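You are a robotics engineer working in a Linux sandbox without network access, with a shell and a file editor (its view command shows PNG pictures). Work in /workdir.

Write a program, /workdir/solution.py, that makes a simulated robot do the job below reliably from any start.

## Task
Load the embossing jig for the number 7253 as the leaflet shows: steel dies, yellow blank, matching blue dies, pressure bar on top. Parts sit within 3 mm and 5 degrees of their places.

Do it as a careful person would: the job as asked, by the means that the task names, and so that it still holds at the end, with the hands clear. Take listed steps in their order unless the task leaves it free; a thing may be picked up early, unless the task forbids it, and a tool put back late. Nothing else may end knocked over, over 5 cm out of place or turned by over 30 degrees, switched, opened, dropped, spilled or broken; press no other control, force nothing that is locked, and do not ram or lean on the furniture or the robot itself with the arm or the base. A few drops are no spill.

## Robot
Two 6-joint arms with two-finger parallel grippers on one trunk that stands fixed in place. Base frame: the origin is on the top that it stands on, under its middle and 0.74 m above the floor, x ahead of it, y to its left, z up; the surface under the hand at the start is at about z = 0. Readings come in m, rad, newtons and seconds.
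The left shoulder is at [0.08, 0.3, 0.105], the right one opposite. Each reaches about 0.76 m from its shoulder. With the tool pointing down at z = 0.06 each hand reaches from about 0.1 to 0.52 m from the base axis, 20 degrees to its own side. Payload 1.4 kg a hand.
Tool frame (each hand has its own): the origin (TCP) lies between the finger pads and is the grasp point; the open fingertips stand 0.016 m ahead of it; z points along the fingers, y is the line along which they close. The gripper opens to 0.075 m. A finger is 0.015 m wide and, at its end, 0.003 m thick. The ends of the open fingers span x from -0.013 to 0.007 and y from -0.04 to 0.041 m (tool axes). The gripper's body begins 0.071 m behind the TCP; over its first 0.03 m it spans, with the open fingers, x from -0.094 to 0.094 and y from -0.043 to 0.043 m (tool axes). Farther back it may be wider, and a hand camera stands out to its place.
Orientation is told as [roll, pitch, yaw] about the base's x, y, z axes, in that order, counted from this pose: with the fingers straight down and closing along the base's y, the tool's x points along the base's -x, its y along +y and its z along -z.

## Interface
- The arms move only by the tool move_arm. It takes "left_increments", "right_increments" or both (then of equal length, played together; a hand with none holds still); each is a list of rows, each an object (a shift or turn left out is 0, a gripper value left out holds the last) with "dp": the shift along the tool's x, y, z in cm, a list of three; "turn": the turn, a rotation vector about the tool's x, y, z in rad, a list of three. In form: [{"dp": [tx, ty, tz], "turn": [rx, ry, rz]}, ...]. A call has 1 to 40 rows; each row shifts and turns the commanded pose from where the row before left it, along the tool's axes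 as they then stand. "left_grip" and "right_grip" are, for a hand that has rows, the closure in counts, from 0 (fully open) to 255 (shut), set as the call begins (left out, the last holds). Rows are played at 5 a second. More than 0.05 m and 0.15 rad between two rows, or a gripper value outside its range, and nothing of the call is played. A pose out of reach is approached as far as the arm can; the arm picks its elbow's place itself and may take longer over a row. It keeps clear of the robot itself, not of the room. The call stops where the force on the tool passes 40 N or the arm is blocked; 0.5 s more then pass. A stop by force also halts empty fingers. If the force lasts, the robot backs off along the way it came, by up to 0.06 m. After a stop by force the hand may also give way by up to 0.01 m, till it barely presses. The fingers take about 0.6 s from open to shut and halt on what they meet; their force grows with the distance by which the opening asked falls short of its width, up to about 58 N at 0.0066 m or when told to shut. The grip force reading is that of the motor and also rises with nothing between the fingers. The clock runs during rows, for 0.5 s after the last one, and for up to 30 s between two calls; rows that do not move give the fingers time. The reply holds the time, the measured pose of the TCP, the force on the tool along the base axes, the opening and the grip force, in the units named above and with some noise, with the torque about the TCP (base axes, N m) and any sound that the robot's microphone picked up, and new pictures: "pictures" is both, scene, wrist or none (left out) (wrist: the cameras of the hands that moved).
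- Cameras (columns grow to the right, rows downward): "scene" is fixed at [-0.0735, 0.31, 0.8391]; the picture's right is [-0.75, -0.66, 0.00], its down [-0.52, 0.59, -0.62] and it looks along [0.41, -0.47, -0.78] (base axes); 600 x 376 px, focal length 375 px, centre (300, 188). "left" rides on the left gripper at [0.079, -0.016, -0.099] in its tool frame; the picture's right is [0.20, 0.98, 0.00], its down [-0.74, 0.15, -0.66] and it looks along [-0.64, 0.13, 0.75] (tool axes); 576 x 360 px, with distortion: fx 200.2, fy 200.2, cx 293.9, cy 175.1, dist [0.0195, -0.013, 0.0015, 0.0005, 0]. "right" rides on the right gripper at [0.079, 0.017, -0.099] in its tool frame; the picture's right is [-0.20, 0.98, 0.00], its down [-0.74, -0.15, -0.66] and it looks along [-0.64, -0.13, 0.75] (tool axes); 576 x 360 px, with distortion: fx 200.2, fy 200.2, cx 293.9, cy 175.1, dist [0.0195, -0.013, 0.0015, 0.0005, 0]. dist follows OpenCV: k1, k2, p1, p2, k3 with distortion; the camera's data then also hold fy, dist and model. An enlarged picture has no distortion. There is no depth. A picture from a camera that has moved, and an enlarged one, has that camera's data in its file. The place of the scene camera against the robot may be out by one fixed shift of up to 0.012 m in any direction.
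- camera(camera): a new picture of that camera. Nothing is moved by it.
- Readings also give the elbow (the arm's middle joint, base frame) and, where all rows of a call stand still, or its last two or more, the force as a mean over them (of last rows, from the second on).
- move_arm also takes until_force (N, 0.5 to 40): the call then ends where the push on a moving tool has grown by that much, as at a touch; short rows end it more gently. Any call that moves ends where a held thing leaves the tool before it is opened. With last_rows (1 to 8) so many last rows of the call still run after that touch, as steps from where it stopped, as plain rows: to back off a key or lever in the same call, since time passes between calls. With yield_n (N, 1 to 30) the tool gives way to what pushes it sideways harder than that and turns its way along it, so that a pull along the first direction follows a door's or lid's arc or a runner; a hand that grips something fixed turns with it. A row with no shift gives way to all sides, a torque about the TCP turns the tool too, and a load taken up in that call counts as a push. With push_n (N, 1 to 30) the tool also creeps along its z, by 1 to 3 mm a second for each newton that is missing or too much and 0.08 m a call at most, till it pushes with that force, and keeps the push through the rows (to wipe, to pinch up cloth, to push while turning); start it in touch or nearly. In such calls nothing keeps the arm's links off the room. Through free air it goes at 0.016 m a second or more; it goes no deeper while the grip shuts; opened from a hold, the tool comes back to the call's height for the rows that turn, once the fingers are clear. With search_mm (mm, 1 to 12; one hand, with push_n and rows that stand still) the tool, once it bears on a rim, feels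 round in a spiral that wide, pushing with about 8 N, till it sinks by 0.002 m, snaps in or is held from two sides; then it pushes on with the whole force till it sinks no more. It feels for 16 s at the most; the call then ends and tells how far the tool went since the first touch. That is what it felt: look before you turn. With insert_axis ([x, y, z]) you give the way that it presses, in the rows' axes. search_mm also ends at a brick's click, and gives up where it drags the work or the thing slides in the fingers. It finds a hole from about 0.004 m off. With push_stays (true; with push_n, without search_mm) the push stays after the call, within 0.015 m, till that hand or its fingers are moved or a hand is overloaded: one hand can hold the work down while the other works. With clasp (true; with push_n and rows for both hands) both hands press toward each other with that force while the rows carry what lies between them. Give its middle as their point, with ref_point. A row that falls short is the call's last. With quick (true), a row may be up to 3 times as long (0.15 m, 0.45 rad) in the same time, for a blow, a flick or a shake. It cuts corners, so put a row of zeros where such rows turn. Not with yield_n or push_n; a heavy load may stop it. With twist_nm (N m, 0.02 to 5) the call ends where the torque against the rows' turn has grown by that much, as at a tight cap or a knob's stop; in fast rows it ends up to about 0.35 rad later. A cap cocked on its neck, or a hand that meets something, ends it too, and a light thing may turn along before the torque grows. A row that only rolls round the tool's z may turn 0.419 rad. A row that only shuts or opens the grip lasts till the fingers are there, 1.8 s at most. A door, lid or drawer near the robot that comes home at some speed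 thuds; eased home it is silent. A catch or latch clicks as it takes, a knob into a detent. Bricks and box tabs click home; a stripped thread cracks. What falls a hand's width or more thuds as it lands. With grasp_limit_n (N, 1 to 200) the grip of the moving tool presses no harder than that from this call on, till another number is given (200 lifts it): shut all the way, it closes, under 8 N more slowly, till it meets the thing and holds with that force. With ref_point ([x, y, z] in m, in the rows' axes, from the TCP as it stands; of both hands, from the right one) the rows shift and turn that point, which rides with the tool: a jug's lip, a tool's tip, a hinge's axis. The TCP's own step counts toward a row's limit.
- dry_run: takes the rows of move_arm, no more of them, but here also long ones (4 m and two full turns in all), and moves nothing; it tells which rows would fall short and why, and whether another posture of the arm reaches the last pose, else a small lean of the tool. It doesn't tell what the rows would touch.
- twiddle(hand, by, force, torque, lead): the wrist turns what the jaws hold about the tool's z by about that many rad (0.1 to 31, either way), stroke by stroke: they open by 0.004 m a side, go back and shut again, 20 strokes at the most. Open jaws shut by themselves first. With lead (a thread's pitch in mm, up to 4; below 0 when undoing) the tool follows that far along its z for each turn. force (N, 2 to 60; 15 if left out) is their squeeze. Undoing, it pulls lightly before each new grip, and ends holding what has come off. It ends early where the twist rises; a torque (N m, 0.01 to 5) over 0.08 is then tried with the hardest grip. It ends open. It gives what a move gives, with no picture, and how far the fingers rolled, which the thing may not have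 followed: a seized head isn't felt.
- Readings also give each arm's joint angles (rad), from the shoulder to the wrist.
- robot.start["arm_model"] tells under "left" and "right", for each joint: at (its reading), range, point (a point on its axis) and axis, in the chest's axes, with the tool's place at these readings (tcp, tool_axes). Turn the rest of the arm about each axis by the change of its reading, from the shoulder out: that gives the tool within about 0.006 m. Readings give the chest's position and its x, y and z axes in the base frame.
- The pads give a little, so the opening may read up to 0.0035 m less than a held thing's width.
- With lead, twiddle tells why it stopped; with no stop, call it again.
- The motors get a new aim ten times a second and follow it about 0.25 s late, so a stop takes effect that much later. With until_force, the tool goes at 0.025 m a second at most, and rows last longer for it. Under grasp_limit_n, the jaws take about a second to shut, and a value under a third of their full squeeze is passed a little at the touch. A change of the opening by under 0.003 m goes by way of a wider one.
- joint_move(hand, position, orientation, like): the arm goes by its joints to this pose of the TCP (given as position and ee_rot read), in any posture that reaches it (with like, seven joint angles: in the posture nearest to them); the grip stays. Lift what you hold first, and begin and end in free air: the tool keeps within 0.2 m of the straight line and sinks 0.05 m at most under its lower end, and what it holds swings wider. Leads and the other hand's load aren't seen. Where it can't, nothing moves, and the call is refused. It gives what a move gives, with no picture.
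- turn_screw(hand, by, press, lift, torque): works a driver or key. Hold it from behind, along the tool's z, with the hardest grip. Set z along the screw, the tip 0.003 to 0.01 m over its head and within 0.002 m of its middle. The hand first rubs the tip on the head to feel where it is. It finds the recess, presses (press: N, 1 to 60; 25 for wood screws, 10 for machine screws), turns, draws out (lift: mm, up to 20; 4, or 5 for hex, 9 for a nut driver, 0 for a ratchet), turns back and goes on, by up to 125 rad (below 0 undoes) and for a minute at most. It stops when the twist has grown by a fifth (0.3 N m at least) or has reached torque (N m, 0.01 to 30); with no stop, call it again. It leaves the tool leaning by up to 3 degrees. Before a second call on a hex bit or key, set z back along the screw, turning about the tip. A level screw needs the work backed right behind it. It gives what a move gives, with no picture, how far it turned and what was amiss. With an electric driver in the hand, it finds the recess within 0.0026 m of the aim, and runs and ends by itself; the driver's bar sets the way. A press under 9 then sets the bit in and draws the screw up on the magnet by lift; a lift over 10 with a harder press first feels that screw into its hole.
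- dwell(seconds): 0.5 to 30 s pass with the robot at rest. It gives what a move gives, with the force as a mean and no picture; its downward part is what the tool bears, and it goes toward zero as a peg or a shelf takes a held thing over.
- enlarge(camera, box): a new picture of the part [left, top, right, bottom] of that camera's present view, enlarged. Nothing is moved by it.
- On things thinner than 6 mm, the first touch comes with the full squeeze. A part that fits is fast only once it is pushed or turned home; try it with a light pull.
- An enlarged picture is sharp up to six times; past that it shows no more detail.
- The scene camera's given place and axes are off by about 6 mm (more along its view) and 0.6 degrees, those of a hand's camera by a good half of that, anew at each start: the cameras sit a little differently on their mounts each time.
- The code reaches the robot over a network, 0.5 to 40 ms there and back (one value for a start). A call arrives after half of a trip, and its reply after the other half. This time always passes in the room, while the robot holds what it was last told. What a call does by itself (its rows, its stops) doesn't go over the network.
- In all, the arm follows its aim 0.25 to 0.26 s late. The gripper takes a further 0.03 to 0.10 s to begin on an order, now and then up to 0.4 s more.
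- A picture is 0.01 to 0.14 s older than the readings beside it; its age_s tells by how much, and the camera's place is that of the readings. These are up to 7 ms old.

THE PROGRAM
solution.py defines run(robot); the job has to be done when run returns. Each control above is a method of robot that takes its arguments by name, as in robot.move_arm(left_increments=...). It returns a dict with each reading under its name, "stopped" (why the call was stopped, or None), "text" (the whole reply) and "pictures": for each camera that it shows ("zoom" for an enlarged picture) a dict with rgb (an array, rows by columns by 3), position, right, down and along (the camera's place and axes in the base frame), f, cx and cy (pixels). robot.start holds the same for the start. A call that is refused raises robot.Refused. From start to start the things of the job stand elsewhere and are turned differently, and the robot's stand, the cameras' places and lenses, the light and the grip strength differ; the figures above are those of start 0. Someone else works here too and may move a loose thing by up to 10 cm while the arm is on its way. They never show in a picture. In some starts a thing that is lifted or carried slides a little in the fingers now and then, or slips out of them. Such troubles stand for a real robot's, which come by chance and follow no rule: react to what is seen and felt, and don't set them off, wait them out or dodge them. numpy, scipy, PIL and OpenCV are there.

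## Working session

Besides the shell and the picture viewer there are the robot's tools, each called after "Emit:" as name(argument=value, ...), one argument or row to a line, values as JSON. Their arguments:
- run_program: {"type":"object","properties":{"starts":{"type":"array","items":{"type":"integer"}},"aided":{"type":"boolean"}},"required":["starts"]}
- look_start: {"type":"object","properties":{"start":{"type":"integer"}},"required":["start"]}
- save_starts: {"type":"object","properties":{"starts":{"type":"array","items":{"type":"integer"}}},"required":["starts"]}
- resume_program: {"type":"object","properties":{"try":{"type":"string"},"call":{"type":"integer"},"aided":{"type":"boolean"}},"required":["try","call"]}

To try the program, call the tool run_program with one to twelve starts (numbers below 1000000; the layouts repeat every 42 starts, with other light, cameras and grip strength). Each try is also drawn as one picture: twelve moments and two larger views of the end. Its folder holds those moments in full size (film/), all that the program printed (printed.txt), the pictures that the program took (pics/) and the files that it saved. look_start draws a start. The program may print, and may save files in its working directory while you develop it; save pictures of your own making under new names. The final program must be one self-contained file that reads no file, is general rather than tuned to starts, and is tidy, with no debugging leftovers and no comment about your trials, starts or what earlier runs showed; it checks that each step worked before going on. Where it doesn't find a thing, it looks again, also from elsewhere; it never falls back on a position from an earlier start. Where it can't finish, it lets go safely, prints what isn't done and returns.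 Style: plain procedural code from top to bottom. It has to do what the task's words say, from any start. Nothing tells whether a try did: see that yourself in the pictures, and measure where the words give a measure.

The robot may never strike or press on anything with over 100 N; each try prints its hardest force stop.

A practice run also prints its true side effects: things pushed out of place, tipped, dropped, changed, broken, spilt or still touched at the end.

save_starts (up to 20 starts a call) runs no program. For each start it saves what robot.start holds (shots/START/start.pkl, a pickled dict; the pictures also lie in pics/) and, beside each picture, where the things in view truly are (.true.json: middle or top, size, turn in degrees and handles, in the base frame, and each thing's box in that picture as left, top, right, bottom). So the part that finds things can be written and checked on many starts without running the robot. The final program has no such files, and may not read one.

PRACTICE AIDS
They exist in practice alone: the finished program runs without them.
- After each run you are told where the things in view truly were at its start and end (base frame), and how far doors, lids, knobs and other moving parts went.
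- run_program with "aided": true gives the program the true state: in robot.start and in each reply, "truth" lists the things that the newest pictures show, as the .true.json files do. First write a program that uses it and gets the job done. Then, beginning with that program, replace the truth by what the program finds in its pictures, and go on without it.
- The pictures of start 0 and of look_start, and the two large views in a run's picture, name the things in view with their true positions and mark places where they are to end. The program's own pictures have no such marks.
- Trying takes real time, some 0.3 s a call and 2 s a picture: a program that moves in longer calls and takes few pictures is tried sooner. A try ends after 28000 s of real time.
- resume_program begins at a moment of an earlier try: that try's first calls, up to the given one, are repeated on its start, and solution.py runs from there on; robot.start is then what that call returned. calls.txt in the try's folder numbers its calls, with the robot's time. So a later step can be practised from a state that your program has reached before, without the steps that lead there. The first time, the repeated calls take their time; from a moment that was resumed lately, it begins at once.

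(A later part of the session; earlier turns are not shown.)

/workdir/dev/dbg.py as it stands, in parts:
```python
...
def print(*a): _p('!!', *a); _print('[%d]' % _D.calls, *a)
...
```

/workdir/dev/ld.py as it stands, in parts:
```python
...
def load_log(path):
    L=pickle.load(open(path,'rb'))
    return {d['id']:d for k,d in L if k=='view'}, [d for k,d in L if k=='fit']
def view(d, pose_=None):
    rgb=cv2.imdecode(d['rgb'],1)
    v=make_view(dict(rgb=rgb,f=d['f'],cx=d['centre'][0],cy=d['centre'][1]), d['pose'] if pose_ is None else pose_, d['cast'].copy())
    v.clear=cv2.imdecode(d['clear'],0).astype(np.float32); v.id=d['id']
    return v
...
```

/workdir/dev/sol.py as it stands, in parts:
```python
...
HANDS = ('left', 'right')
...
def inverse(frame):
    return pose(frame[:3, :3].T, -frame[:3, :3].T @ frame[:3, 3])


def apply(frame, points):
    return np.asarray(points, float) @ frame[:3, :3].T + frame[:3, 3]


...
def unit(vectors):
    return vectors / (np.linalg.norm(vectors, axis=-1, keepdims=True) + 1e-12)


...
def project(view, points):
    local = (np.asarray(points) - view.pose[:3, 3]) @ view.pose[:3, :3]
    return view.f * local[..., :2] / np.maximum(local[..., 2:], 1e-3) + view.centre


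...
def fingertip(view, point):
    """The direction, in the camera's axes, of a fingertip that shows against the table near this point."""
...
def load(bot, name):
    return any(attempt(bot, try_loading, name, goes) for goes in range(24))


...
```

View /workdir/dev/o1.png

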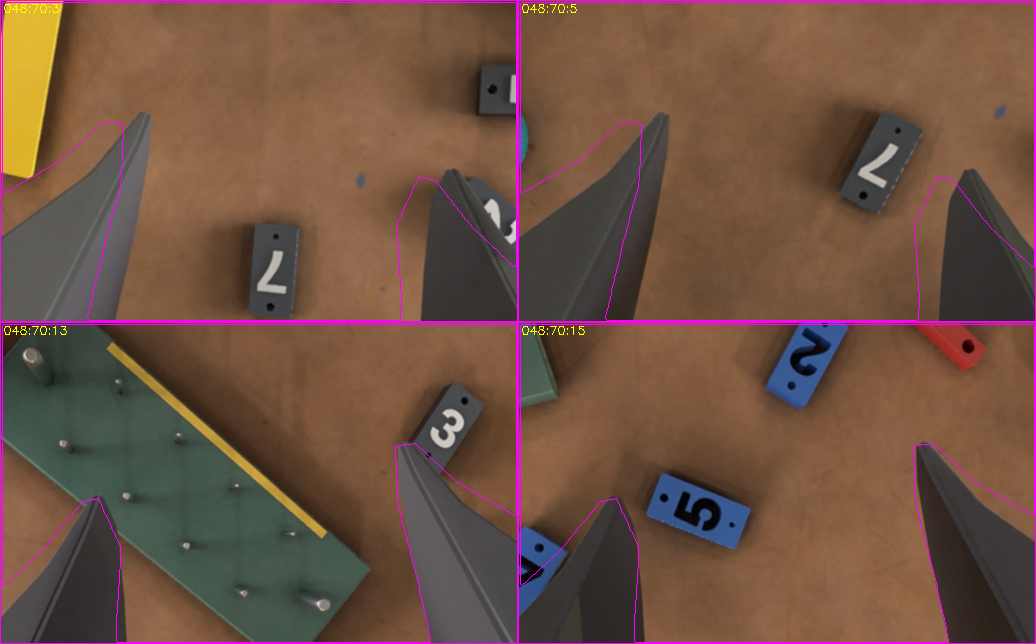

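```bash
cd /workdir/dev; cat > aa3.py <<'E'
from ld import *
import glob,sys
for run in sorted(glob.glob('../runs/048_start*')):
    V,F=load_log(run+'/log.pkl')
    d,c=pickle.load(open(run+'/state_end.pkl','rb'))
    for hand in HANDS:
        vs=[v for i,v in sorted(V.items()) if v['camera']==hand]
        given=inverse(vs[0]['tool'])@vs[0]['pose']
        est=d['arms'][hand].mount
        mid=np.array([.006,0,.013])
        los=unit(mid-given[:3,3])
        out=[]
        for v in vs:
            if not np.allclose(inverse(v['tool'])@v['pose'],given,atol=1e-5): break
            vv=view(v)
            for side in (-1,1):
                tip=np.array([0.006, side * (v['width'] / 2 + 0.002), 0.013])
                r=fingertip(vv,apply(v['tool'],tip))
                if r is not None: out.append((v['id'],side,np.round(1000*r[:2]/r[2],1)))
        print(run[-8:],hand,'given',1000*given[:3,3],'delta',1000*(est-given)[:3,3],'along %.1f'%(1000*los@(est-given)[:3,3]),'w %.1f'%(1000*vs[0]['width']),out)
E
python3 aa3.py
```

```text
start103 left given [ 78.2 -14.7 -98.5] delta [ 6.9 -2.2 -9.8] along -12.1 w 74.9 [(3, -1, array([-273.6, -177. ])), (5, -1, array([-272.9, -174.5])), (5, 1, array([261.7, -84.3]))]
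start103 right given [ 79.2  15.9 -99. ] delta [  3.4  -1.4 -10.3] along -10.3 w 75.3 [(11, 1, array([ 291.1, -200. ])), (13, 1, array([ 290.9, -200.4])), (15, -1, array([-251.2, -102.7])), (15, 1, array([ 291.2, -200.8]))]
start105 left given [ 80.5 -15.9 -99.1] delta [-1.  -0.7 -0.5] along 0.0 w 74.9 [(3, -1, array([-288.9, -180.4])), (5, -1, array([-288.6, -180. ])), (7, -1, array([-288.9, -180. ])), (9, 1, array([285.5, -77.4]))]
start105 right given [ 78.6  16.7 -98.9] delta [-4.9 -3.5 -2.9] along 0.7 w 74.8 [(13, -1, array([-274.4, -125.4])), (15, -1, array([-274.5, -125. ])), (17, -1, array([-274.5, -125.4])), (17, 1, array([ 312.3, -232.3]))]
_start63 left given [ 80.  -17.2 -99. ] delta [ 3.1 -5.3 -3.8] along -5.5 w 74.8 [(3, -1, array([-241.1, -162.7])), (7, -1, array([-241.2, -162.7])), (9, -1, array([-192.2, -278.3])), (9, 1, array([307.9, -67.4]))]
_start63 right given [ 79.2  16.7 -99. ] delta [-0.2 -2.3 -2.7] along -1.8 w 75.3 [(13, -1, array([-272.8,  -95.6])), (15, -1, array([-272.9,  -95.6])), (17, -1, array([-272.8,  -96. ])), (17, 1, array([ 302.9, -193.8]))]
_start65 left given [ 79.4 -15.7 -99.5] delta [0.2 1.9 0.1] along 0.2 w 75.1 [(3, -1, array([-314.5, -182.2])), (3, 1, array([266.3, -84. ]))]
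_start65 right given [ 78.7  15.7 -99. ] delta [-1.9  2.9 -4.5] along -3.1 w 75.0 [(7, 1, array([ 264.5, -210.6])), (9, 1, array([ 265.5, -209.8])), (11, 1, array([ 265.3, -209.8])), (13, -1, array([-303.4, -108.4])), (13, 1, array([ 266. , -209.8]))]
_start66 left given [ 77.7 -16.6 -99.3] delta [ 0.9  4.5 -0.7] along -0.6 w 75.1 [(3, 1, array([257.5, -89.1]))]
_start66 right given [ 79.3  16.4 -99. ] delta [ 3.1  0.1 -8.2] along -8.5 w 75.0 [(7, -1, array([-266.9,  -92.5])), (9, 1, array([ 278.3, -187.8]))]
_start67 left given [ 79.8 -15.5 -99.2] delta [ 0.8  0.3 -7.5] along -6.7 w 75.0 [(3, -1, array([-287.7, -199.3])), (3, 1, array([ 264.5, -103.2]))]
_start67 right given [ 78.5  15.7 -99.2] delta [-0.4  0.7 -7.2] along -5.9 w 74.9 [(7, -1, array([-278.2, -112.1])), (7, 1, array([ 278.6, -214.7]))]
_start68 left given [ 79.9 -16.8 -99.7] delta [ 0.6 -1.2 -4. ] along -3.9 w 75.0 [(5, 1, array([288.6, -89.8]))]
_start68 right given [ 79.   16.2 -99. ] delta [-0.8  3.1 -6.9] along -5.7 w 74.9 [(11, -1, array([-298.1, -110.5])), (13, -1, array([-298.8, -109.7])), (13, 1, array([ 258.3, -207. ]))]
_start69 left given [ 77.5 -17.5 -99. ] delta [ 3.1  0.1 -4.7] along -5.6 w 74.6 [(3, 1, array([281.3, -88.6])), (5, 1, array([281.3, -88.2])), (7, -1, array([-274.6, -185.9])), (7, 1, array([281.3, -88.2]))]
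_start69 right given [ 79.3  16.5 -98.6] delta [-6.2  1.8 -0.5] along 2.7 w 75.3 [(13, -1, array([-318.9, -112.3])), (15, 1, array([ 275.8, -219. ]))]
_start70 left given [ 79.8 -14.7 -99.1] delta [-5.1 -6.3 -4.9] along -1.9 w 75.1 [(3, -1, array([-245.1, -224. ])), (5, -1, array([-245.5, -223.6])), (5, 1, array([ 324.4, -118.8]))]
_start70 right given [ 78.5  16.1 -98.5] delta [-1.2 -1.  -5.4] along -3.7 w 75.0 [(11, -1, array([-275.4, -114.6])), (15, -1, array([-275.2, -115.4])), (15, 1, array([ 294.5, -213.9]))]
_start71 left given [ 80.  -15.9 -99.4] delta [ 1.4  3.2 -2.5] along -2.5 w 74.9 [(3, -1, array([-314.4, -179. ])), (5, -1, array([-314.8, -179. ])), (7, 1, array([252.9, -82.1]))]
_start71 right given [ 78.8  16.  -99.1] delta [-1.2  0.1 -3.5] along -2.3 w 74.7 [(11, 1, array([ 285.2, -203.1])), (13, 1, array([ 285.7, -203.5])), (17, -1, array([-283.6, -101.3])), (17, 1, array([ 285.7, -203.5]))]
_start72 left given [ 78.  -14.9 -99.1] delta [ 0.5 -0.1  1.1] along 0.6 w 75.0 [(3, -1, array([-303.3, -182.8])), (3, 1, array([282.3, -81.6]))]
_start72 right given [ 79.5  16.2 -98.9] delta [-4.9  4.4 -4.9] along -1.9 w 74.9 [(7, 1, array([ 251.9, -223.9])), (9, -1, array([-318. , -121.2])), (9, 1, array([ 252.2, -224.3]))]
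_start73 left given [ 80.5 -18.  -99.2] delta [-7.7  4.1 -0.8] along 4.1 w 75.0 [(3, -1, array([-308.5, -230.6])), (3, 1, array([ 287.5, -123.9]))]
_start73 right given [ 78.8  16.4 -99. ] delta [ 6.  -0.7 -6.3] along -8.4 w 75.2 [(7, -1, array([-259.5,  -75.7])), (7, 1, array([ 288.4, -168.1]))]
```

```bash
cd /workdir/dev; cat > aa4.py <<'E'
from ld import *
import glob,sys
from scipy.optimize import least_squares
for run in sorted(glob.glob('../runs/048_start*')):
    V,F=load_log(run+'/log.pkl')
    d,c=pickle.load(open(run+'/state_end.pkl','rb'))
    for hand in HANDS:
        vs=[v for i,v in sorted(V.items()) if v['camera']==hand]
        given=inverse(vs[0]['tool'])@vs[0]['pose']
        est=d['arms'][hand].mount
        mid=np.array([.006,0,.013])
        los=unit(mid-given[:3,3])
        obs=[]
        for v in vs:
            if v['f']<330: continue
            vv=view(v)
            for side in (-1,1):
                tip=np.array([0.006, side * (v['width'] / 2 + 0.002), 0.013])
                p=project(vv,apply(v['tool'],tip))
                if not (30<p[0]<546 and 30<p[1]<320): continue
                try: r=fingertip(vv,apply(v['tool'],tip))
                except Exception: r=None
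                if r is not None: obs.append((side,v['width'],est[:3,:3]@r))
        ws=np.array([o[1] for o in obs])
        if len(obs)<6 or np.ptp(ws)<0.015: continue
        def res(x):
            return np.concatenate([1000*np.cross(np.array([0.006,s*(w/2+x[3]),0.013])-x[:3],r) for s,w,r in obs])
        s=least_squares(res,np.r_[est[:3,3],0.002],loss='soft_l1',f_scale=0.2,x_scale=0.001)
        print(run[-8:],hand,len(obs),sorted(set(np.round(ws*1000/3)*3)),'delta %.2f'%(1000*s.x[3]),'along est %.1f new %.1f'%(1000*los@(est-given)[:3,3],1000*los@(s.x[:3]-given[:3,3])),'res %.2f'%np.median(abs(s.fun)))
E
python3 aa4.py
```

```text
start103 left 21 [np.float64(51.0), np.float64(66.0), np.float64(75.0)] delta 0.68 along est -12.1 new -7.1 res 0.08
start103 right 34 [np.float64(39.0), np.float64(51.0), np.float64(54.0), np.float64(75.0)] delta 1.49 along est -10.3 new -8.3 res 0.04
start105 left 70 [np.float64(0.0), np.float64(39.0), np.float64(45.0), np.float64(51.0), np.float64(66.0), np.float64(69.0), np.float64(75.0)] delta 0.01 along est 0.0 new 7.9 res 0.09
start105 right 12 [np.float64(51.0), np.float64(60.0), np.float64(75.0)] delta 0.54 along est 0.7 new 5.6 res 0.05
_start63 left 56 [np.float64(0.0), np.float64(30.0), np.float64(39.0), np.float64(51.0), np.float64(54.0), np.float64(60.0), np.float64(66.0), np.float64(75.0)] delta -0.05 along est -5.5 new 2.3 res 0.08
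_start65 left 37 [np.float64(39.0), np.float64(51.0), np.float64(54.0), np.float64(75.0)] delta 1.54 along est 0.2 new 2.0 res 0.05
_start65 right 20 [np.float64(39.0), np.float64(51.0), np.float64(75.0)] delta 1.63 along est -3.1 new -1.9 res 0.05
_start66 left 35 [np.float64(51.0), np.float64(54.0), np.float64(66.0), np.float64(75.0)] delta 1.32 along est -0.6 new 2.0 res 0.05
_start66 right 35 [np.float64(39.0), np.float64(51.0), np.float64(75.0)] delta 1.47 along est -8.5 new -6.7 res 0.04
_start67 left 31 [np.float64(45.0), np.float64(51.0), np.float64(66.0), np.float64(75.0)] delta 1.46 along est -6.7 new -4.9 res 0.04
_start67 right 26 [np.float64(39.0), np.float64(51.0), np.float64(75.0)] delta 1.44 along est -5.9 new -4.0 res 0.05
_start68 left 9 [np.float64(51.0), np.float64(75.0)] delta 1.11 along est -3.9 new -1.0 res 0.06
_start68 right 38 [np.float64(39.0), np.float64(51.0), np.float64(75.0)] delta 1.25 along est -5.7 new -2.9 res 0.04
_start69 left 43 [np.float64(0.0), np.float64(39.0), np.float64(51.0), np.float64(54.0), np.float64(66.0), np.float64(75.0)] delta 0.13 along est -5.6 new 1.1 res 0.05
_start70 left 32 [np.float64(39.0), np.float64(51.0), np.float64(54.0), np.float64(66.0), np.float64(75.0)] delta 0.98 along est -1.9 new 1.9 res 0.07
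_start70 right 43 [np.float64(36.0), np.float64(39.0), np.float64(51.0), np.float64(75.0)] delta 1.64 along est -3.7 new -2.6 res 0.06
_start71 left 35 [np.float64(51.0), np.float64(54.0), np.float64(66.0), np.float64(75.0)] delta 1.12 along est -2.5 new 0.8 res 0.04
_start71 right 21 [np.float64(39.0), np.float64(51.0), np.float64(75.0)] delta 1.03 along est -2.3 new 1.1 res 0.05
_start72 left 20 [np.float64(51.0), np.float64(57.0), np.float64(75.0)] delta 1.45 along est 0.6 new 2.5 res 0.03
_start72 right 21 [np.float64(36.0), np.float64(51.0), np.float64(75.0)] delta 0.96 along est -1.9 new 1.7 res 0.05
_start73 left 32 [np.float64(51.0), np.float64(66.0), np.float64(75.0)] delta 1.48 along est 4.1 new 6.0 res 0.06
_start73 right 27 [np.float64(39.0), np.float64(42.0), np.float64(51.0), np.float64(75.0)] delta 1.90 along est -8.4 new -8.1 res 0.04
```

```bash
cd /workdir/dev; grep -n "does not sit" -B16 -A10 ../runs/048_start68/dbg.txt | cut -c1-200; for s in 105 103 65 66 67 69 71 72 73; do echo "== $s"; grep -h '!!\|PUSH\|aside' ../runs/048_start$s/dbg.txt | cut -c1-110 | grep -v "arm was stopped"; done
```

```text
152-[570  746]  both z [33.2 33. ] rel [ 0.2 -0.1  0.1] r[ 0.2 -0.2] y0.0 q 0.84 0.69 Fz 2 in [-1.5 -0.3 19.5] TRUE[349 -204 z37 y-47 t1]
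153-[575  754] SEATED blue 3 [ 0.1 -0.1  0.1] r[0.1 0.2] y0.0 q0.74 jig [ 298.7 -150.6    5.2] r[-0.2 -0. ] y-46.3 TRUE[298 -149 z0 y-46 t0]
154-[575  754] === LOAD bar call 575
155-[576  755] GRASP bar right cost 2.8 span 18 z-axis [ -0.  -46.9 -88.3] at [ 561.3 -100.6    0. ] r[-0.  0.] y56.8
156-[578  759]  sight [541.4 -88.    3.1] r[ 0. -0.] y56.9 TRUE[555 -101 z0 y-34 t0] tool [ -0.8 106.1  88.3] q0.78
157-[580  762]  sight [ 557.3 -101.5   -1.2] r[ 0. -0.] y56.3 TRUE[555 -101 z0 y-34 t0] tool [ 2.1 23.1 58.4] q0.98
158-[586  765]  sight [ 558.6 -102.4   -1. ] r[ 0. -0.] y56.2 TRUE[555 -101 z0 y-34 t0] tool [-0.1  4.3 30. ] q0.99
159-[589  768]  sight [ 558.9 -103.    -0.8] r[ 0. -0.] y56.4 TRUE[555 -101 z0 y-34 t0] tool [ 0.7  2.4 18.1] q0.99
160-[594  774]  held [ 5.6 -0.3 15.6] n [-47.  -0. -88.] True w17.8
161-[595  775]  anchor right  [ 8.6 -1.1 15.8] [-0.2 -0.8 -1.  -0.2 -0.5  0.3] travel
162-[600  784]  both z [70.4 73. ] rel [-6.5  3.7 24.7] r[-0.6  1.5] y0.1 q 0.92 0.99 Fz -3 in [ 5.6 -0.3 15.6] TRUE[290 -149 z75 y-47 t3]
163-[604  788]  both z [70.4 73. ] rel [-6.6  3.7 24.7] r[-0.6  1.4] y0.1 q 0.93 0.98 Fz -3 in [ 5.6 -0.2 15.6] TRUE[290 -149 z75 y-47 t3]
164-[610  797]  both z [66.5 67.2] rel [-2.7  2.7 19.8] r[-0.2  0.2] y0.0 q 0.90 0.98 Fz 5 in [ 5.5 -0.2 15.4] TRUE[294 -148 z71 y-47 t1]
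165-[617  804]  both z [73.2 73.9] rel [-0.9  0.6 26.6] r[-0.2  0. ] y0.3 q 0.91 0.99 Fz -4 in [ 5.6 -0.2 15.5] TRUE[297 -148 z78 y-46 t1]
166-[625  815]  both z [60.6 60. ] rel [-0.5 -1.3 13.3] r[0.2 0.1] y-0.0 q 0.86 0.98 Fz -5 in [ 5.5 -0.2 15.4] TRUE[298 -149 z63 y-47 t1]
167-[633  837]  both z [46.9 48.6] rel [-0.3 -1.4  0.7] r[-0.4  0.1] y0.1 q 0.88 0.99 Fz 3 in [ 5.5 -0.2 15.4] TRUE[298 -150 z52 y-47 t1]
168:[638  850] !! The bar does not sit in its place.
169-[641  856]  NEAR right bar [ 310.5 -161.9   50.5] r[1.2 3.9] y42.5 tilt 4 TRUE[298 -149 z52 y-47 t0] q0.54
170-[642  857] GRASP bar right cost 0.4 span 18 z-axis [ -0.  -17.4 -98.5] at [ 310.5 -161.9   50.5] r[1.2 3.9] y42.5
171-[644  860]  sight [ 298.4 -146.1   56.5] r[-0.3  3.9] y43.4 TRUE[298 -149 z52 y-47 t0] tool [-2.4 78.  82.8] q0.77
172-[646  863] SEATED bar [-0.1 -0.4  0.4] r[ 0.1 -0.3] y-0.1 q0.98 jig [ 299.2 -147.7    4.9] r[0.4 0.5] y-46.4 TRUE[298 -149 z0 y-47 t0]
173-[648  867] !! The jig is loaded.
174-[648  867] end
== 105
[ 86  164] !! No hand can take the steel 7 where it lies.
[ 86  166] PUSH steel 7 left z-axis [ 72.  -12.9 -68.2] x [-22.3 -97.3  -5.2] n 10 shift [ 0.5 60.   0. ] at [
[109  203] PUSH steel 7 left z-axis [ 72.7  -7.4 -68.2] x [-14.9 -98.7  -5.2] n 10 shift [-14.6  58.2   0. ] a
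[135  243] PUSH steel 7 left z-axis [ 75.1  -2.  -66. ] x [ -7.3 -99.6  -5.3] n 10 shift [-33.1  50.1   0. ] a
[161  283] PUSH steel 7 left z-axis [ 71.    2.8 -70.4] x [ -1.1 -99.9  -5. ] n 7 shift [-20.4  22.   -0. ] at
[182  321] PUSH steel 7 left z-axis [ 61.2  10.4 -78.4] x [ 11.2 -99.3  -4.4] n 10 shift [-13.8 -58.4   0. ] a
[184  324] !! The steel 7 does not lie where it was seen.
[188  340] PUSH steel 7 left z-axis [ 61.2  10.4 -78.4] x [ 11.2 -99.3  -4.4] n 10 shift [-14.  -58.3   0.5] a
[231  391] !! The left arm has not got to its goal.
[247  412]  aside
[360  536]  aside
[407  593] PUSH steel 3 left z-axis [ 67.6  13.5 -72.5] x [ 14.5 -98.8  -4.9] n 10 shift [-49.8  33.4  -0. ] a
[449  649]  anchor left  [ 9.7  3.4 18.6] [-0.  -0.2 -2.3  0.1  0.   0. ] set_aside
[461  664]  aside
[595  794] !! The left arm has no clear way.
[678  877] !! The fingers have not got down beside the blue 2.
[712  915]  aside
[783  992]  aside
[828 1047] !! The blue 3 does not lie where it was seen.
[836 1063] !! The blue 3 does not lie where it was seen.
[879 1121]  aside
[1078 1337] !! The jig is loaded.
== 103
[132  203]  aside
[208  314]  aside
[304  430] !! The steel 3 does not lie where it was seen.
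[627  854] !! The jig is loaded.
== 65
[118  193]  aside
[137  216] !! The steel 7 has slipped out of the fingers.
[203  310] !! The steel 2 has slipped out of the fingers.
[280  409]  aside
[680  899] !! The jig is loaded.
== 66
[273  379]  aside
[400  530]  aside
[482  634]  aside
[659  863] !! The jig is loaded.
== 67
[192  298]  aside
[262  377]  aside
[429  583]  aside
[582  755]  aside
[655  851]  aside
[754  959] !! The jig is loaded.
== 69
[113  176]  aside
[249  353] PUSH steel 3 left z-axis [ 73.    3.7 -68.2] x [  0.2 -99.9  -5.2] n 12 shift [-59.4  -8.1   0. ] a
[304  429]  aside
[509  666] !! The blue 5 has slipped out of the fingers.
[511  667] !! The left arm has not got to its goal.
[663  881] !! The jig is loaded.
== 71
[119  193]  aside
[330  445]  aside
[670  872] !! The jig is loaded.
== 72
[149  243]  aside
[618  823] !! The jig is loaded.
== 73
[120  197]  aside
[228  340] !! The steel 5 has slipped out of the fingers.
[306  438]  aside
[626  858] !! The jig is loaded.
```

```bash
cd /workdir/dev; cat src/b_vision.py
```

```text
# ---------------------------------------------------------------- pictures

def picture_pose(picture):
    u, _, vt = np.linalg.svd(np.array([picture['right'], picture['down'], picture['along']], float).T)
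    return pose(u @ vt, picture['position'])


def make_view(picture, camera_pose, cast):
    """A picture with its camera and a map for each colour; the table sets the white balance, kept in cast."""
    rgb = picture['rgb'].astype(np.float32)
    log = np.log(cv2.GaussianBlur(rgb, (0, 0), 0.7) + 6)
    u, v, light = log[..., 0] - log[..., 1], log[..., 2] - log[..., 1], log.mean(2)
    wood = (u > 0.15) & (u < 0.6) & (v < -0.15) & (v > -0.65) & (log[..., 1] > 3.6)
    if wood.mean() > 0.3:
        cast[:] = np.clip([np.median(u[wood]) - 0.33, np.median(v[wood]) + 0.38], -0.1, 0.1)
    u, v = u - cast[0], v - cast[1]
    light = light - (np.median(light[wood]) if wood.mean() > 0.08 else np.log(100))
    neutral = ramp(np.maximum(abs(u - 0.02), abs(v + 0.03)), 0.22, 0.13)
    maps = {'green': ramp(-u - v, 0.1, 0.24) * ramp(u, 0.14, 0.02) * ramp(v, -0.7, -0.55),
            'yellow': ramp(v, -0.6, -0.85) * ramp(u, 0.5, 0.38) * ramp(light, -0.35, -0.1),
            'red': ramp(u + 0.85 * v, 0.18, 0.4) * ramp(u, 0.3, 0.45),
            'blue': ramp(v - u, 0.25, 0.55),
            'grey': neutral * ramp(light, 0.5, 0.25),
            'white': neutral * ramp(light, 0.15, 0.45),
            'table': ramp(u, 0.14, 0.22) * ramp(v, -0.14, -0.24) * ramp(v, -0.8, -0.65) * ramp(u + 0.85 * v, 0.3, 0.18)}
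    return SimpleNamespace(rgb=rgb, maps={name: m.astype(np.float32) for name, m in maps.items()}, pose=camera_pose,
                           f=picture['f'], centre=np.array([picture['cx'], picture['cy']]),
                           clear=np.ones(rgb.shape[:2], np.float32))


def project(view, points):
    local = (np.asarray(points) - view.pose[:3, 3]) @ view.pose[:3, :3]
    return view.f * local[..., :2] / np.maximum(local[..., 2:], 1e-3) + view.centre


def sample(image, pixels):
    at = np.clip(pixels - 0.5, -1e4, 1e4).astype(np.float32)
    return cv2.remap(image, at[..., 0], at[..., 1], cv2.INTER_LINEAR)


def cover(view, points):
    """Marks what a convex body hides in the picture."""
    local = (points - view.pose[:3, 3]) @ view.pose[:3, :3]
    pixels = np.clip(project(view, points[local[:, 2] > 0.005]), -2e4, 2e4).astype(np.int32)
    if len(pixels) > 2:
        cv2.fillConvexPoly(view.clear, cv2.convexHull(pixels), 0)


def cover_hand(view, tool, opening):
    """Marks what the fingers and the gripper's body hide. A finger's front edge stands back from its pad."""
    sections = [(0.0165, -0.009, 0.0075, 0.0045, 0), (-0.005, -0.016, 0.010, 0.008, 0),
                (-0.052, -0.04, 0.015, 0.026, 0.003), (-0.078, -0.09, 0.015, 0.026, 0.0035)]
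    for side, pair in product((-1, 1), zip(sections, sections[1:])):
        cover(view, apply(tool, [(x, side * (opening / 2 + y), z) for z, back, front, thick, recess in pair
                                 for x, y in ((back, 0), (back, thick), (front, recess), (front, thick))]))
    cover(view, apply(tool, list(product((-0.09, 0.02), (-0.05, 0.05), (-0.073, -0.16)))))


# ---------------------------------------------------------------- edge models and their fit

def trace(polygon, z, step, trim=0.0):
    """Points along an anticlockwise polygon, with their outward normals."""
    points, normals = [], []
    for a, b in zip(polygon, np.roll(polygon, -1, 0)):
        length, along = np.linalg.norm(b - a) - 2 * trim, unit(b - a)
        count = max(1, round(length / step))
        for s in trim + (np.arange(count) + 0.5) / count * length:
            points.append([*(a + along * s), z])
            normals.append([along[1], -along[0], 0])
    return np.array(points), np.array(normals)


def rectangle(width, length):
    return np.array([(-1, -1), (1, -1), (1, 1), (-1, 1)]) * [width / 2, length / 2]


@lru_cache(None)
def outlines(name, face):
    """The edges of the face that is up, in the frame of that stance, and the markings on the thing's own top."""
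    kind = kind_of(name)
    (width, length, tall), height = stance(name, face)[1], SIZE[kind][2]
    lines = {'top': trace(rectangle(width, length), tall, 0.002 if kind in DIES else 0.003, min(0.004, width / 4))}
    if kind == 'jig':
        lines['stripe'] = trace(rectangle(0.2, 0.006) + [0, -0.045], height, 0.003, 0.001)
    if kind in HOLES:
        ring = np.array([[np.cos(a), np.sin(a), 0] for a in np.arange(20) * np.pi / 10])
        lines['holes'] = (np.vstack([[0, y, height] + radius * ring for y, radius in HOLES[kind]]),
                          np.vstack([-ring, -ring]))
    if kind == 'steel':
        lines['digit'] = trace(DIGITS[name[-1]], height + RELIEF, 0.0015)
    if kind == 'blue':
        points, normals = trace(DIGITS[name[-1]], height, 0.0015, 0.0002)
        lines['digit'] = (points + 0.001 * normals, -normals)
    return lines


def flat_edge(points, normals, colour, rule):
    return points, np.cross([0, 0, 1], normals), normals, colour, rule


def body_edges(name, face, eye):
    """The outline of a thing's body, and the creases within it, for an eye in the frame of its stance."""
    colour, rounding = COLOUR[kind_of(name)], 0.0012 if name == 'jig' else 0.0
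    points, normals = outlines(name, face)['top']
    ahead, tangents = ((eye - points) * normals).sum(1), np.cross([0, 0, 1], normals)
    near, rim = ahead > 0, points - rounding * (normals + [0, 0, 1])
    rim[near, 2] = 0.0003 if kind_of(name) in DIES else 0.6 * rounding
    out = unit(np.cross(tangents, rim - eye))
    out *= np.sign((out * (normals + np.outer(np.where(near, -1, 1), [0, 0, 1]))).sum(1))[:, None]
    rim += rounding * out
    apart = ahead * points[:, 2] > 0.002 * np.linalg.norm(eye - points, axis=1)
    apart &= kind_of(name) not in DIES or face != 3
    found = [(rim[part], tangents[part], out[part], colour, rule) for part, rule in ((~near, 'rim'), (near, 'foot'))]
    found.append(flat_edge((points - 0.3 * rounding * (normals + [0, 0, 1]))[apart], normals[apart], colour, 'crease'))
    width, length, tall = stance(name, face)[1]
    for corner in rectangle(width, length) if abs(face) < 3 else []:
        if np.prod((eye[:2] - corner) * corner) < 0:
            upright = np.array([[*corner, z] for z in np.arange(0.003, tall - 0.002, 0.001)])
            out = unit(np.cross([0, 0, 1], upright - eye))
            found.append((upright, 0 * out + [0, 0, 1], out * np.sign(out[0, :2] @ np.sign(corner)), colour, 'foot'))
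    return found


def facing(name, eye):
    """1 if an eye in a thing's frame has a fair view of its top, -1 if of its underside, else 0."""
    slope = unit(eye - middle_of(name)[:3, 3])[2]
    return int(np.sign(slope)) * (abs(slope) > 0.3)


def edges(name, frame, eye, pinned):
    """What a thing shows to an eye, in its frame: (points, tangents, normals away from the colour, colour, rule)."""
    kind, face, eye = kind_of(name), face_up(frame), apply(inverse(frame), eye)
    lines, foot, side = outlines(name, face), stance(name, face)[0], facing(name, eye)
    found = [(apply(foot, points), tangents @ foot[:3, :3].T, normals @ foot[:3, :3].T, colour, rule)
             for points, tangents, normals, colour, rule in body_edges(name, face, apply(inverse(foot), eye))]
    if kind == 'jig':
        found.append(flat_edge(*lines['stripe'], 'yellow', 'rim'))
    for cut in ['holes'] * (kind in HOLES and not pinned) + ['digit'] * (kind == 'blue') if side else []:
        found.append(flat_edge(lines[cut][0] * [1, 1, side > 0], lines[cut][1], COLOUR[kind], 'hole'))
    if kind == 'steel' and (face == 3 or side > 0):
        points, normals = lines['digit']
        far = ((eye - points) * normals).sum(1) < 0.1 * eye[2]
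        found.append(flat_edge(points[far], normals[far], 'white', 'rim'))
    return found


def hidden(points, eye, name, frame):
    """Which points a part at this frame hides from the eye."""
    box = corners(name, 0.0015)
    start, end = apply(inverse(frame), points), apply(inverse(frame), eye)
    times = (np.array([box.min(0), box.max(0) + [0, 0, 0.001]])[:, None] - start) / (end - start + 1e-9)
    return np.maximum(times.min(0).max(1), 0) < np.minimum(times.max(0).min(1), 1)


def seek(view, pixels, normals, colour, rule, reach):
    """How far along its normal each edge lies in the picture, and how sure that is."""
    steps = np.arange(-np.ceil(reach) - 4, np.ceil(reach) + 4.01, 0.5)
    at = pixels[:, None] + normals[:, None] * steps[None, :, None]
    rgb, member = sample(view.rgb, at), sample(view.maps[colour], at)
    inner, outer, light = member[:, 3:-13], member[:, 13:-3], rgb.mean(2) + 8
    slope, drop = np.linalg.norm(rgb[:, 9:-7] - rgb[:, 7:-9], axis=2), np.log(light[:, 4:-12] / light[:, 12:-4])
    if rule == 'hole':
        likely = np.maximum(inner, ramp(drop, 0.5, 1) * 0.6) * ramp(drop, 0.05, 0.3)
    elif rule == 'crease':
        likely = inner * ramp(abs(drop), 0.03, 0.2)
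    elif (colour, rule) == ('grey', 'foot'):
        likely = ramp(-drop, 0.05, 0.3) * (1 - outer)
    else:
        likely = inner * (1 - outer)
    if reach < 3.5 and rule in ('rim', 'foot'):
        likely = np.maximum(likely, 0.4)
    steps, contrast = steps[8:-8], slope / (light[:, 8:-8] + 20)
    peak = np.zeros(slope.shape, bool)
    peak[:, 1:-1] = (slope[:, 1:-1] >= slope[:, :-2]) & (slope[:, 1:-1] > slope[:, 2:]) & (contrast[:, 1:-1] > 0.03)
    score = peak * likely * np.sqrt(np.minimum(contrast, 0.5)) * np.exp(-0.7 * (steps / reach) ** 2)
    row, best = np.arange(len(score)), np.clip(score.argmax(1), 2, len(steps) - 3)
    hump = np.stack([slope[row, best + d] for d in range(-2, 3)], 1)
    hump = np.maximum(hump - 0.5 * hump[:, 2:3], 0) + 1e-9
    sure = (score[row, best] > 0) * likely[row, best] * ramp(contrast[row, best], 0.02, 0.12)
    return steps[best] + 0.5 * hump @ np.arange(-2, 3) / hump.sum(1), sure


def visible(view, points, screens):
    seen = sample(view.clear, project(view, points)[None])[0] > 0.99
    for name, frame in screens.items():
        if name != 'jig' and seen.any():
            seen &= ~hidden(points, view.pose[:3, 3], name, frame)
    return seen


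def slopes_at(view, points, across, frame):
    """How far points of a thing move along these directions of the picture as it is shifted and turned."""
    local = (points - view.pose[:3, 3]) @ view.pose[:3, :3]
    shift = np.c_[across, -(across * local[:, :2]).sum(1) / local[:, 2]] * view.f / local[:, 2:] @ view.pose[:3, :3].T
    return np.c_[shift, np.cross(points - frame[:3, 3], shift)]


def pin_rows(view, frame, reach, screens):
    """Rows like those of the edges, for the bright tops of the jig's pins and posts."""
    eye, rows = apply(inverse(frame), view.pose[:3, 3]), [np.zeros((0, 9))]
    for x, y, radius, tip, top in PINS:
        centre, slant = apply(frame, [[x, y, top]]), (eye[:2] - [x, y]) / (eye[2] - top)
        scale, step = view.f / np.linalg.norm(centre - view.pose[:3, 3]), radius / 6
        if np.linalg.norm(slant) > 1.8 or radius * scale < 2.5 or not visible(view, centre, screens)[0]:
            continue
        span, cell = min(max(reach / scale, 0.0015), 0.012), ground((0, 0), (12 * step,) * 2, step, 0)[..., :2]
        shaft = np.min([np.linalg.norm(cell - slant * depth, axis=2) for depth in np.arange(1, 8) * radius], 0) - radius
        cap = np.linalg.norm(cell, axis=2) - tip
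        ring = (np.minimum(shaft, cap) > step) & (cap < 5 * step) & (cell @ unit(slant) < tip)
        grid = apply(frame, ground((x, y), (span + 12 * step,) * 2, step, top))
        match = cv2.matchTemplate(np.log(sample(view.rgb, project(view, grid)).min(2) + 20),
                                  np.float32((cap < 0) / (cap < 0).sum() - ring / ring.sum()), cv2.TM_CCORR)
        grid = grid[12:-12, 12:-12]
        score = match * np.exp(-0.3 * (np.linalg.norm(grid - centre, axis=2) / span) ** 2)
        peak = np.maximum(score - 0.9 * score.max(), 0) + 1e-9
        offset = project(view, np.tensordot(peak, grid, 2) / peak.sum()) - project(view, centre[0])
        loose = max(1, 0.0012 * scale / reach)
        rows.append(np.c_[slopes_at(view, centre[[0, 0]], np.eye(2), frame) / loose / 2, offset / loose / 2,
                          [ramp(match.max(), 0.1, 0.35)] * 2, [20, 20]])
    return np.vstack(rows)


def edge_rows(view, name, frame, reach, riders, screens, pinned):
    """For each visible edge point: how a motion of the thing shifts it in the picture, its offset, its weight."""
    pieces = {name: frame, **{part: frame @ seat for part, seat in riders.items()}}
    rows = [pin_rows(view, frame, reach, {**pieces, **screens}) if name == 'jig' else np.zeros((0, 9))]
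    for piece, where in pieces.items():
        others = {other: there for other, there in {**pieces, **screens}.items() if other != piece}
        for points, tangents, normals, colour, rule in edges(piece, where, view.pose[:3, 3], pinned or piece != name):
            seen = visible(view, apply(where, points), others) if len(points) else []
            if not any(seen):
                continue
            world, axes = apply(where, points[seen]), where[:3, :3].T
            pixels = project(view, world)
            along = unit(project(view, world + 1e-4 * tangents[seen] @ axes) - pixels)
            across = np.c_[along[:, 1], -along[:, 0]]
            across *= np.sign(((project(view, world + 1e-4 * normals[seen] @ axes) - pixels) * across).sum(1))[:, None]
            rows.append(np.c_[slopes_at(view, world, across, frame), np.transpose(seek(view, pixels, across, colour, rule, reach)),
                              np.full(len(world), 0.5 if rule == 'foot' or (rule, piece) == ('crease', 'jig') else 1)])
    return np.vstack(rows)


def match_edges(views, name, guess, spread, doubt, riders, screens, pinned):
    """Draws a thing's edges onto those in the pictures, from coarse to fine."""
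    frame, axes = guess.copy(), np.kron(np.eye(2), guess[:3, :3])
    prior = axes @ np.diag(1 / np.square(spread)) @ axes.T
    scales = [view.f / np.linalg.norm(view.pose[:3, 3] - guess[:3, 3]) for view in views]
    for level in doubt * 0.65 ** np.arange(int(np.log(doubt * max(scales) / 2) / np.log(1 / 0.65)) + 3):
        reaches = [np.clip(level * scale, 2, 40) for scale in scales]
        blocks = [edge_rows(view, name, frame, reach, riders, screens, pinned) for view, reach in zip(views, reaches)]
        rows, reach = np.vstack(blocks), np.repeat(reaches, [len(block) for block in blocks])
        if len(rows) < 30:
            return SimpleNamespace(pose=guess, quality=0.0, ends=0.0)
        slopes, offsets, sure, worth = rows[:, :6], *rows[:, 6:].T
        done, step = np.r_[frame[:3, 3] - guess[:3, 3], turn_of(frame[:3, :3] @ guess[:3, :3].T)], np.zeros(6)
        for width in (0.6, 0.4, 0.3, 0.3, 0.3):
            weight = sure * worth / (1 + ((offsets - slopes @ step) / (width * reach)) ** 2) ** 2 * 4 / reach ** 2
            information = slopes.T @ (slopes * weight[:, None])
            step = np.linalg.solve(information + prior, slopes.T @ (weight * offsets) - prior @ done)
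        frame = pose(rotation(step[3:]) @ frame[:3, :3], frame[:3, 3] + step[:3])
    good, worth = (sure > 0.2) & (abs(offsets - slopes @ step) < 1), np.minimum(worth, 8)
    ends = worth * (abs(slopes[:, :3] @ frame[:3, :2]).argmax(1) == (name != 'jig'))
    return SimpleNamespace(pose=frame, quality=np.average(good, weights=worth), ends=(good @ ends + 0.5) / (ends.sum() + 1),
                           error=np.linalg.inv(information + np.eye(6)))


def fit(views, name, guess, spread, doubt, riders={}, screens={}, pinned=False):
    """The pose near the guess at which a thing's edges lie on those in the pictures, and the share of them that do.

    spread is how far it may be shifted along and turned about the guess's axes, doubt how far its edges may be.
    riders are parts that sit on the thing (in its frame), screens are parts that may hide it. A pinned part
    has pins in its holes. A long thing whose sides fit is slid along them till its ends fit too.
    """
    first = best = match_edges(views, name, guess, spread, doubt, riders, screens, pinned)
    if kind_of(name) not in DIES and first.quality > 0.5 and not (pinned and name == 'bar'):
        for shift in (0.008, -0.008, 0.018, -0.018, 0.03, -0.03):
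            if best.ends < 0.48:
                slid = shifted(first.pose, shift * first.pose[:3, int(name != 'jig')])
                found = match_edges(views, name, slid, spread, 0.006, riders, screens, pinned)
                best = found if found.ends > max(best.ends, 0.3) + 0.1 and found.quality > first.quality - 0.02 else best
    if name == 'jig':
        best.quality *= 0.6 + 0.4 * ramp(best.ends, 0.3, 0.5)
    return best


# ---------------------------------------------------------------- finding things in a picture

def ground(centre, half, step, z):
    """A grid of points on a level plane; its rows run along y and its columns along x."""
    x, y = (c + np.arange(-round(h / step), round(h / step) + 1) * step for c, h in zip(centre, half))
    return np.dstack([*np.meshgrid(x, y), np.full((len(y), len(x)), z)])


def disc(diameter):
    return cv2.getStructuringElement(cv2.MORPH_ELLIPSE, (diameter | 1,) * 2)


def overhead(view, image, grid):
    """An image of the view as it lies on the grid, without what is hidden or seen too flat."""
    rays = grid - view.pose[:3, 3]
    steep = -rays[..., 2] > 0.3 * np.linalg.norm(rays, axis=2)
    return sample(image * view.clear, project(view, grid)) * steep


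def long_guesses(view, name, z):
    """Poses of the patches that have the colour and the size of the jig, the blank or the bar."""
    grid = ground((0.4, 0), (0.6, 1.0), 0.002, z + SIZE[name][2] / 2)
    patch = (overhead(view, view.maps[COLOUR[name]], grid) > 0.5).astype(np.uint8)
    patch = cv2.morphologyEx(patch, cv2.MORPH_CLOSE, disc(9))
    guesses, (short, long) = [], sorted(SIZE[name][:2])
    for contour in cv2.findContours(patch, cv2.RETR_EXTERNAL, cv2.CHAIN_APPROX_SIMPLE)[0]:
        (x, y), (a, b), angle = cv2.minAreaRect(grid[contour[:, 0, 1], contour[:, 0, 0], :2].astype(np.float32))
        if 0.8 < max(a, b) / long < 1.3 and 0.7 * short < min(a, b) < 1.25 * short + 0.025:
            yaw = np.radians(angle) + (0 if (a > b) == (name == 'jig') else np.pi / 2)
            guesses.append(lying(x, y, z, yaw))
    return guesses


def shows_stripe(view, frame):
    """Whether the yellow stripe shows on the side where a jig at this pose has it, and not on the other."""
    band = ground((0, -0.045), (0.094, 0.002), 0.002, SIZE['jig'][2])
    own, other = (overhead(view, view.maps['yellow'], apply(frame, band * [1, side, 1])).mean() for side in (1, -1))
    return own > 0.08 + 3 * other


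def turned_patch(polygon, degrees, step, half):
    """A picture, 2 * half + 1 pixels wide, of a polygon turned about its middle."""
    points = polygon @ rz(np.radians(degrees))[:2, :2].T / step + half
    return cv2.fillPoly(np.zeros((2 * half + 1,) * 2, np.float32), [np.round(points * 16).astype(np.int32)], 1.0, shift=4)


def die_shade(view, kind):
    return np.minimum(view.maps['grey'] + view.maps['white'], 1) if kind == 'steel' else view.maps['blue']


def die_spots(view, kind):
    """Places within the arms' reach where a patch of a die's size and colour lies on the bare table."""
    grid = ground((0.42, 0), (0.42, 1.05), 0.003, 0.012)
    body, table, score = overhead(view, die_shade(view, kind), grid), overhead(view, view.maps['table'], grid), 0
    for degrees in range(0, 180, 15):
        top, gap, wide = (turned_patch(rectangle(0.026 + more, 0.06 + more), degrees, 0.003, 20)
                          for more in (0, 0.024, 0.04))
        around = cv2.filter2D(table, -1, (wide - gap) / (wide - gap).sum())
        score = np.maximum(score, cv2.filter2D(body, -1, top / top.sum()) * ramp(around, 0.5, 0.85))
    score *= np.min([np.linalg.norm(grid[..., :2] - base[:2], axis=2) for base in BASE.values()], 0) < 0.8
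    score, spots = score * (score >= cv2.dilate(score, disc(13))), []
    while score.max() > 0.35 and len(spots) < 6:
        spots.append(grid.reshape(-1, 3)[score.argmax()] * [1, 1, 0])
        score *= np.linalg.norm(grid - spots[-1], axis=2) > 0.04
    return spots


def pattern_size(kind):
    """The size of a pixel of a thing's pattern, and how many of them lie on each side of its middle."""
    step = 0.001 if kind in DIES else 0.002
    return step, round(np.hypot(*SIZE[kind][:2]) / 2 / step) + 6


@lru_cache(None)
def pattern(name, face, degrees):
    """A picture of the face that is up: high on the body, low around it and on a die's digit."""
    kind = kind_of(name)
    (step, half), (width, length, _) = pattern_size(kind), stance(name, face)[1]
    top, mask = (turned_patch(rectangle(width + more, length + more), degrees, step, half) for more in (-step, 12 * step))
    if (kind, face) in (('steel', 3), ('blue', 3), ('blue', -3)):
        digit = DIGITS[name[-1]] * [1, np.sign(face)]
        top -= turned_patch(digit, degrees, step, half) * (2 if kind == 'steel' else 1.5)
    top = cv2.GaussianBlur(top, (0, 0), 1.0)
    top = (top - top[mask > 0].mean()) * mask
    return top / np.linalg.norm(top)


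def best_match(view, names, guess, reach, turns):
    """(score, name, pose) for the name, shift and turn (in degrees) of the guess that match the picture best."""
    kind, face = kind_of(names[0]), face_up(guess)
    (step, half), (foot, size) = pattern_size(kind), stance(names[0], face)
    grid = ground((0, 0), (reach + half * step,) * 2, step, size[2] + (kind == 'steel') * RELIEF / 2)
    world, grid = apply(guess @ foot, grid), grid[half:-half, half:-half, :2]
    body = overhead(view, view.maps[COLOUR[kind]], world)
    if kind == 'blue':
        blue = overhead(view, view.rgb[..., 2], world)
        top = np.percentile(blue[body > 0.5], 70) if (body > 0.5).any() else 255
        body = body * ramp(blue, 0.4 * top + 1, 0.9 * top + 2)
    else:
        body = body - overhead(view, view.maps['white' if kind == 'steel' else 'table'], world)
    ranked, near = [], 1 - 1.5 * np.linalg.norm(grid, axis=2)
    for name, degrees in product(names, turns):
        match = near * cv2.matchTemplate(body.astype(np.float32), pattern(name, face, degrees), cv2.TM_CCORR)
        ranked.append((match.max(), name, degrees, *grid.reshape(-1, 2)[match.argmax()]))
    score, name, degrees, x, y = max(ranked)
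    return score, name, guess @ foot @ lying(x, y, 0, np.radians(degrees)) @ inverse(foot)


def grain(image, faint):
    """The edges in a colour image as two maps, which hold their strength and their doubled direction."""
    slope = sum((cv2.Sobel(layer, -1, 1, 0) + 1j * cv2.Sobel(layer, -1, 0, 1)) ** 2 for layer in cv2.split(image))
    slope /= abs(slope) + (8 * faint) ** 2
    return np.float32(np.dstack([slope.real, slope.imag]))


def box_pattern(screen, place, box, axes):
    """The grain and the shape of a box that is turned so, as an eye that looks straight at it sees it."""
    faces = np.zeros((3, 2 * screen.centre + 1, 2 * screen.centre + 1), np.uint8)
    for face, sides, away in zip(faces, box.T, screen.pose[:3, 2] @ axes):
        pixels = project(screen, place + box[sides * away <= 0] @ axes.T)
        cv2.fillConvexPoly(face, cv2.convexHull(np.int32(16 * pixels)), 255, cv2.LINE_AA, 4)
    lines, shape = grain(np.dstack(faces) / 255, 0.3), np.minimum(faces.sum(0) / 255, 1)
    ring = cv2.dilate(shape, disc(7)) - shape
    return np.float32(np.dstack([lines / np.linalg.norm(lines, axis=2).sum(),
                                 0.5 * shape / shape.sum() - 0.25 * ring / ring.sum()]))


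def tumbled_dies(view, name, place, reach, others):
    """Poses of any tilt near a place at which a die's box matches the picture; others are known dies like it."""
    step, half, eye = 0.0015, 30, view.pose[:3, 3]
    ray, depth = unit(place - eye), np.linalg.norm(place - eye)
    right = unit(np.cross(view.pose[:3, 1], ray))
    screen = SimpleNamespace(pose=pose(np.c_[right, np.cross(ray, right), ray], eye), f=depth / step, centre=half)
    grid = apply(screen.pose, ground((0, 0), (reach + half * step,) * 2, step, depth))
    pixels, points = project(view, grid), grid[half:-half, half:-half].reshape(-1, 3)
    clear = cv2.erode(sample(view.clear, pixels), disc(3))
    body = sample(die_shade(view, kind_of(name)), pixels) * clear
    for other, frame in others.items():
        body[hidden(2 * grid.reshape(-1, 3) - eye, eye, other, frame).reshape(body.shape)] *= 0.5
    light = np.log(sample(cv2.GaussianBlur(view.rgb, (0, 0), 0.3 + 0.3 * view.f / screen.f), pixels) + 20)
    lines = grain(light, 0.06) * (clear * cv2.dilate(body, disc(5)))[..., None]
    image, ranked = np.dstack([cv2.GaussianBlur(lines, (0, 0), 0.8), body]), []
    for yaw, pitch, roll in product(np.arange(18) * np.pi / 18, (0, 0.3, -0.3, 0.65, -0.65, 1.4), np.arange(8) * np.pi / 8):
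        axes = rz(yaw) @ rx(pitch) @ ry(roll)
        match = cv2.matchTemplate(image, box_pattern(screen, place, corners(name) - middle_of(name)[:3, 3], axes),
                                  cv2.TM_CCORR)
        ranked.append((match.max(), pose(axes, points[match.argmax()])))
    found = []
    for _, frame in sorted(ranked, key=lambda entry: -entry[0])[:300]:
        if sum(distance(frame, other) < 0.015 for other in found) < 8:
            found.append(frame)
    return [flip for frame in found[:28] for flip in flips(name, frame @ inverse(middle_of(name)))]


def tumbled_strips(view, name, place, reach):
    """Poses near a place for the blank or the bar: its best match at several heights, tilted this way and that."""
    level = [best_match(view, [name], lying(*place[:2], z, 0), reach, range(0, 180, 3)) for z in (0, 0.018, 0.036, 0.055)]
    rolls = (0, np.pi / 2) if name == 'bar' else (0, -0.5, 0.5)
    return [frame @ middle_of(name) @ pose(rx(pitch) @ ry(roll)) @ inverse(middle_of(name))
            for _, _, frame in sorted(level, key=lambda match: -match[0])[:3]
            for pitch, roll in product((0, -0.12, 0.12, -0.25, 0.25), rolls)]


@lru_cache(None)
def marking(name):
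    """A grid on a die's top and how light the die is there: a bright digit, or a dark digit and dark holes."""
    blue = kind_of(name) == 'blue'
    grid = ground((0, 0), (0.013, 0.031 if blue else 0.018), 0.0005, 0.014 if blue else 0.0155)
    shape = cv2.fillPoly(np.zeros(grid.shape[:2], np.float32),
                         [np.round((DIGITS[name[-1]] - grid[0, 0, :2]) * 2000).astype(np.int32)], 1.0)
    if blue:
        shape = -cv2.dilate(shape, disc(5))
        for y, radius in HOLES['blue']:
            shape[np.linalg.norm(grid[..., :2] - [0, y], axis=2) < radius] = -1
    return grid, cv2.GaussianBlur(shape, (0, 0), 1.5)


def read_digit(view, kind, frame):
    """(agreement, name, pose) for the digit that a die shows, and the way round at which the die then lies."""
    readings = [(0.0, kind, frame)]
    for digit, turned in product(NUMBER, flips(kind, frame)):
        grid, shape = marking(f'{kind} {digit}')
        side = facing(kind, apply(inverse(turned), view.pose[:3, 3]))
        pixels = project(view, apply(turned, grid * [1, 1, side > 0]))
        seen = sample(view.clear, pixels) > 0.99
        if seen.mean() > 0.6 and (side > 0 or (side, kind) == (-1, 'blue')):
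            channel = 2 if kind == 'blue' or face_up(turned) == 3 else 0
            light, shape = sample(view.rgb[..., channel], pixels)[seen], shape[seen]
            readings.append((unit(light - light.mean()) @ unit(shape - shape.mean()), f'{kind} {digit}', turned))
    return max(readings, key=lambda reading: reading[0])


def fingertip(view, point):
    """The direction, in the camera's axes, of a fingertip that shows against the table near this point."""
    size = int(0.016 * view.f / np.linalg.norm(point - view.pose[:3, 3]))
    left, top = np.maximum(project(view, point) - size, 0).astype(int)
    window = np.s_[top:top + 2 * size, left:left + 2 * size]
    table, warmth = view.maps['table'][window] > 0.5, view.rgb[window][..., 0] - view.rgb[window][..., 2]
    if table.mean() < 0.4:
        return None
    cool = cv2.resize(warmth, None, fx=4, fy=4, interpolation=cv2.INTER_CUBIC) < 0.55 * np.median(warmth[table])
    labels = cv2.connectedComponents(cool.astype(np.uint8))[1]
    rows, columns = np.nonzero(labels == 1 + np.bincount(labels[-1], minlength=2)[1:].argmax())
    millimetre = size / 4
    widths = [np.sum(rows == rows.min(initial=10000) + int(depth * millimetre)) / millimetre for depth in (1, 4, 7)]
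    if not (2.5 < widths[0] < 5 and 5 < widths[1] < 8.5 and 7.5 < widths[2] < 12.5):
        return None
    pixel = [left + (columns[rows < rows.min() + 1.3 * millimetre].mean() + 0.5) / 4, top + rows.min() / 4]
    return unit(np.r_[(pixel - view.centre) / view.f, 1])
```

```bash
cd /workdir/dev; cat ed.py; awk 'length>120 {print FILENAME":"FNR": "length}' src/*.py; python3 -m pyflakes sol.py 2>&1 | head
```

```text
def sub(p,*pairs):
    s=open('/workdir/dev/'+p).read()
    for a,b in zip(pairs[::2],pairs[1::2]):
        assert a in s,(p,a)
        s=s.replace(a,b)
    open('/workdir/dev/'+p,'w').write(s)
def cut(p,a,b,new):
    s=open('/workdir/dev/'+p).read(); i=s.index(a); j=s.index(b,i) if b else len(s)
    open('/workdir/dev/'+p,'w').write(s[:i]+new+s[j:])
src/b_vision.py:238: 131
src/b_vision.py:263: 124
src/b_vision.py:280: 121
src/b_vision.py:329: 122
src/b_vision.py:364: 122
src/b_vision.py:428: 124
src/b_vision.py:442: 122
src/c_motion.py:22: 124
src/d_plan.py:169: 121
src/d_plan.py:451: 132
src/e_job.py:263: 126
src/f_run.py:16: 122
src/f_run.py:236: 127
python3.13: No module named pyflakes
```

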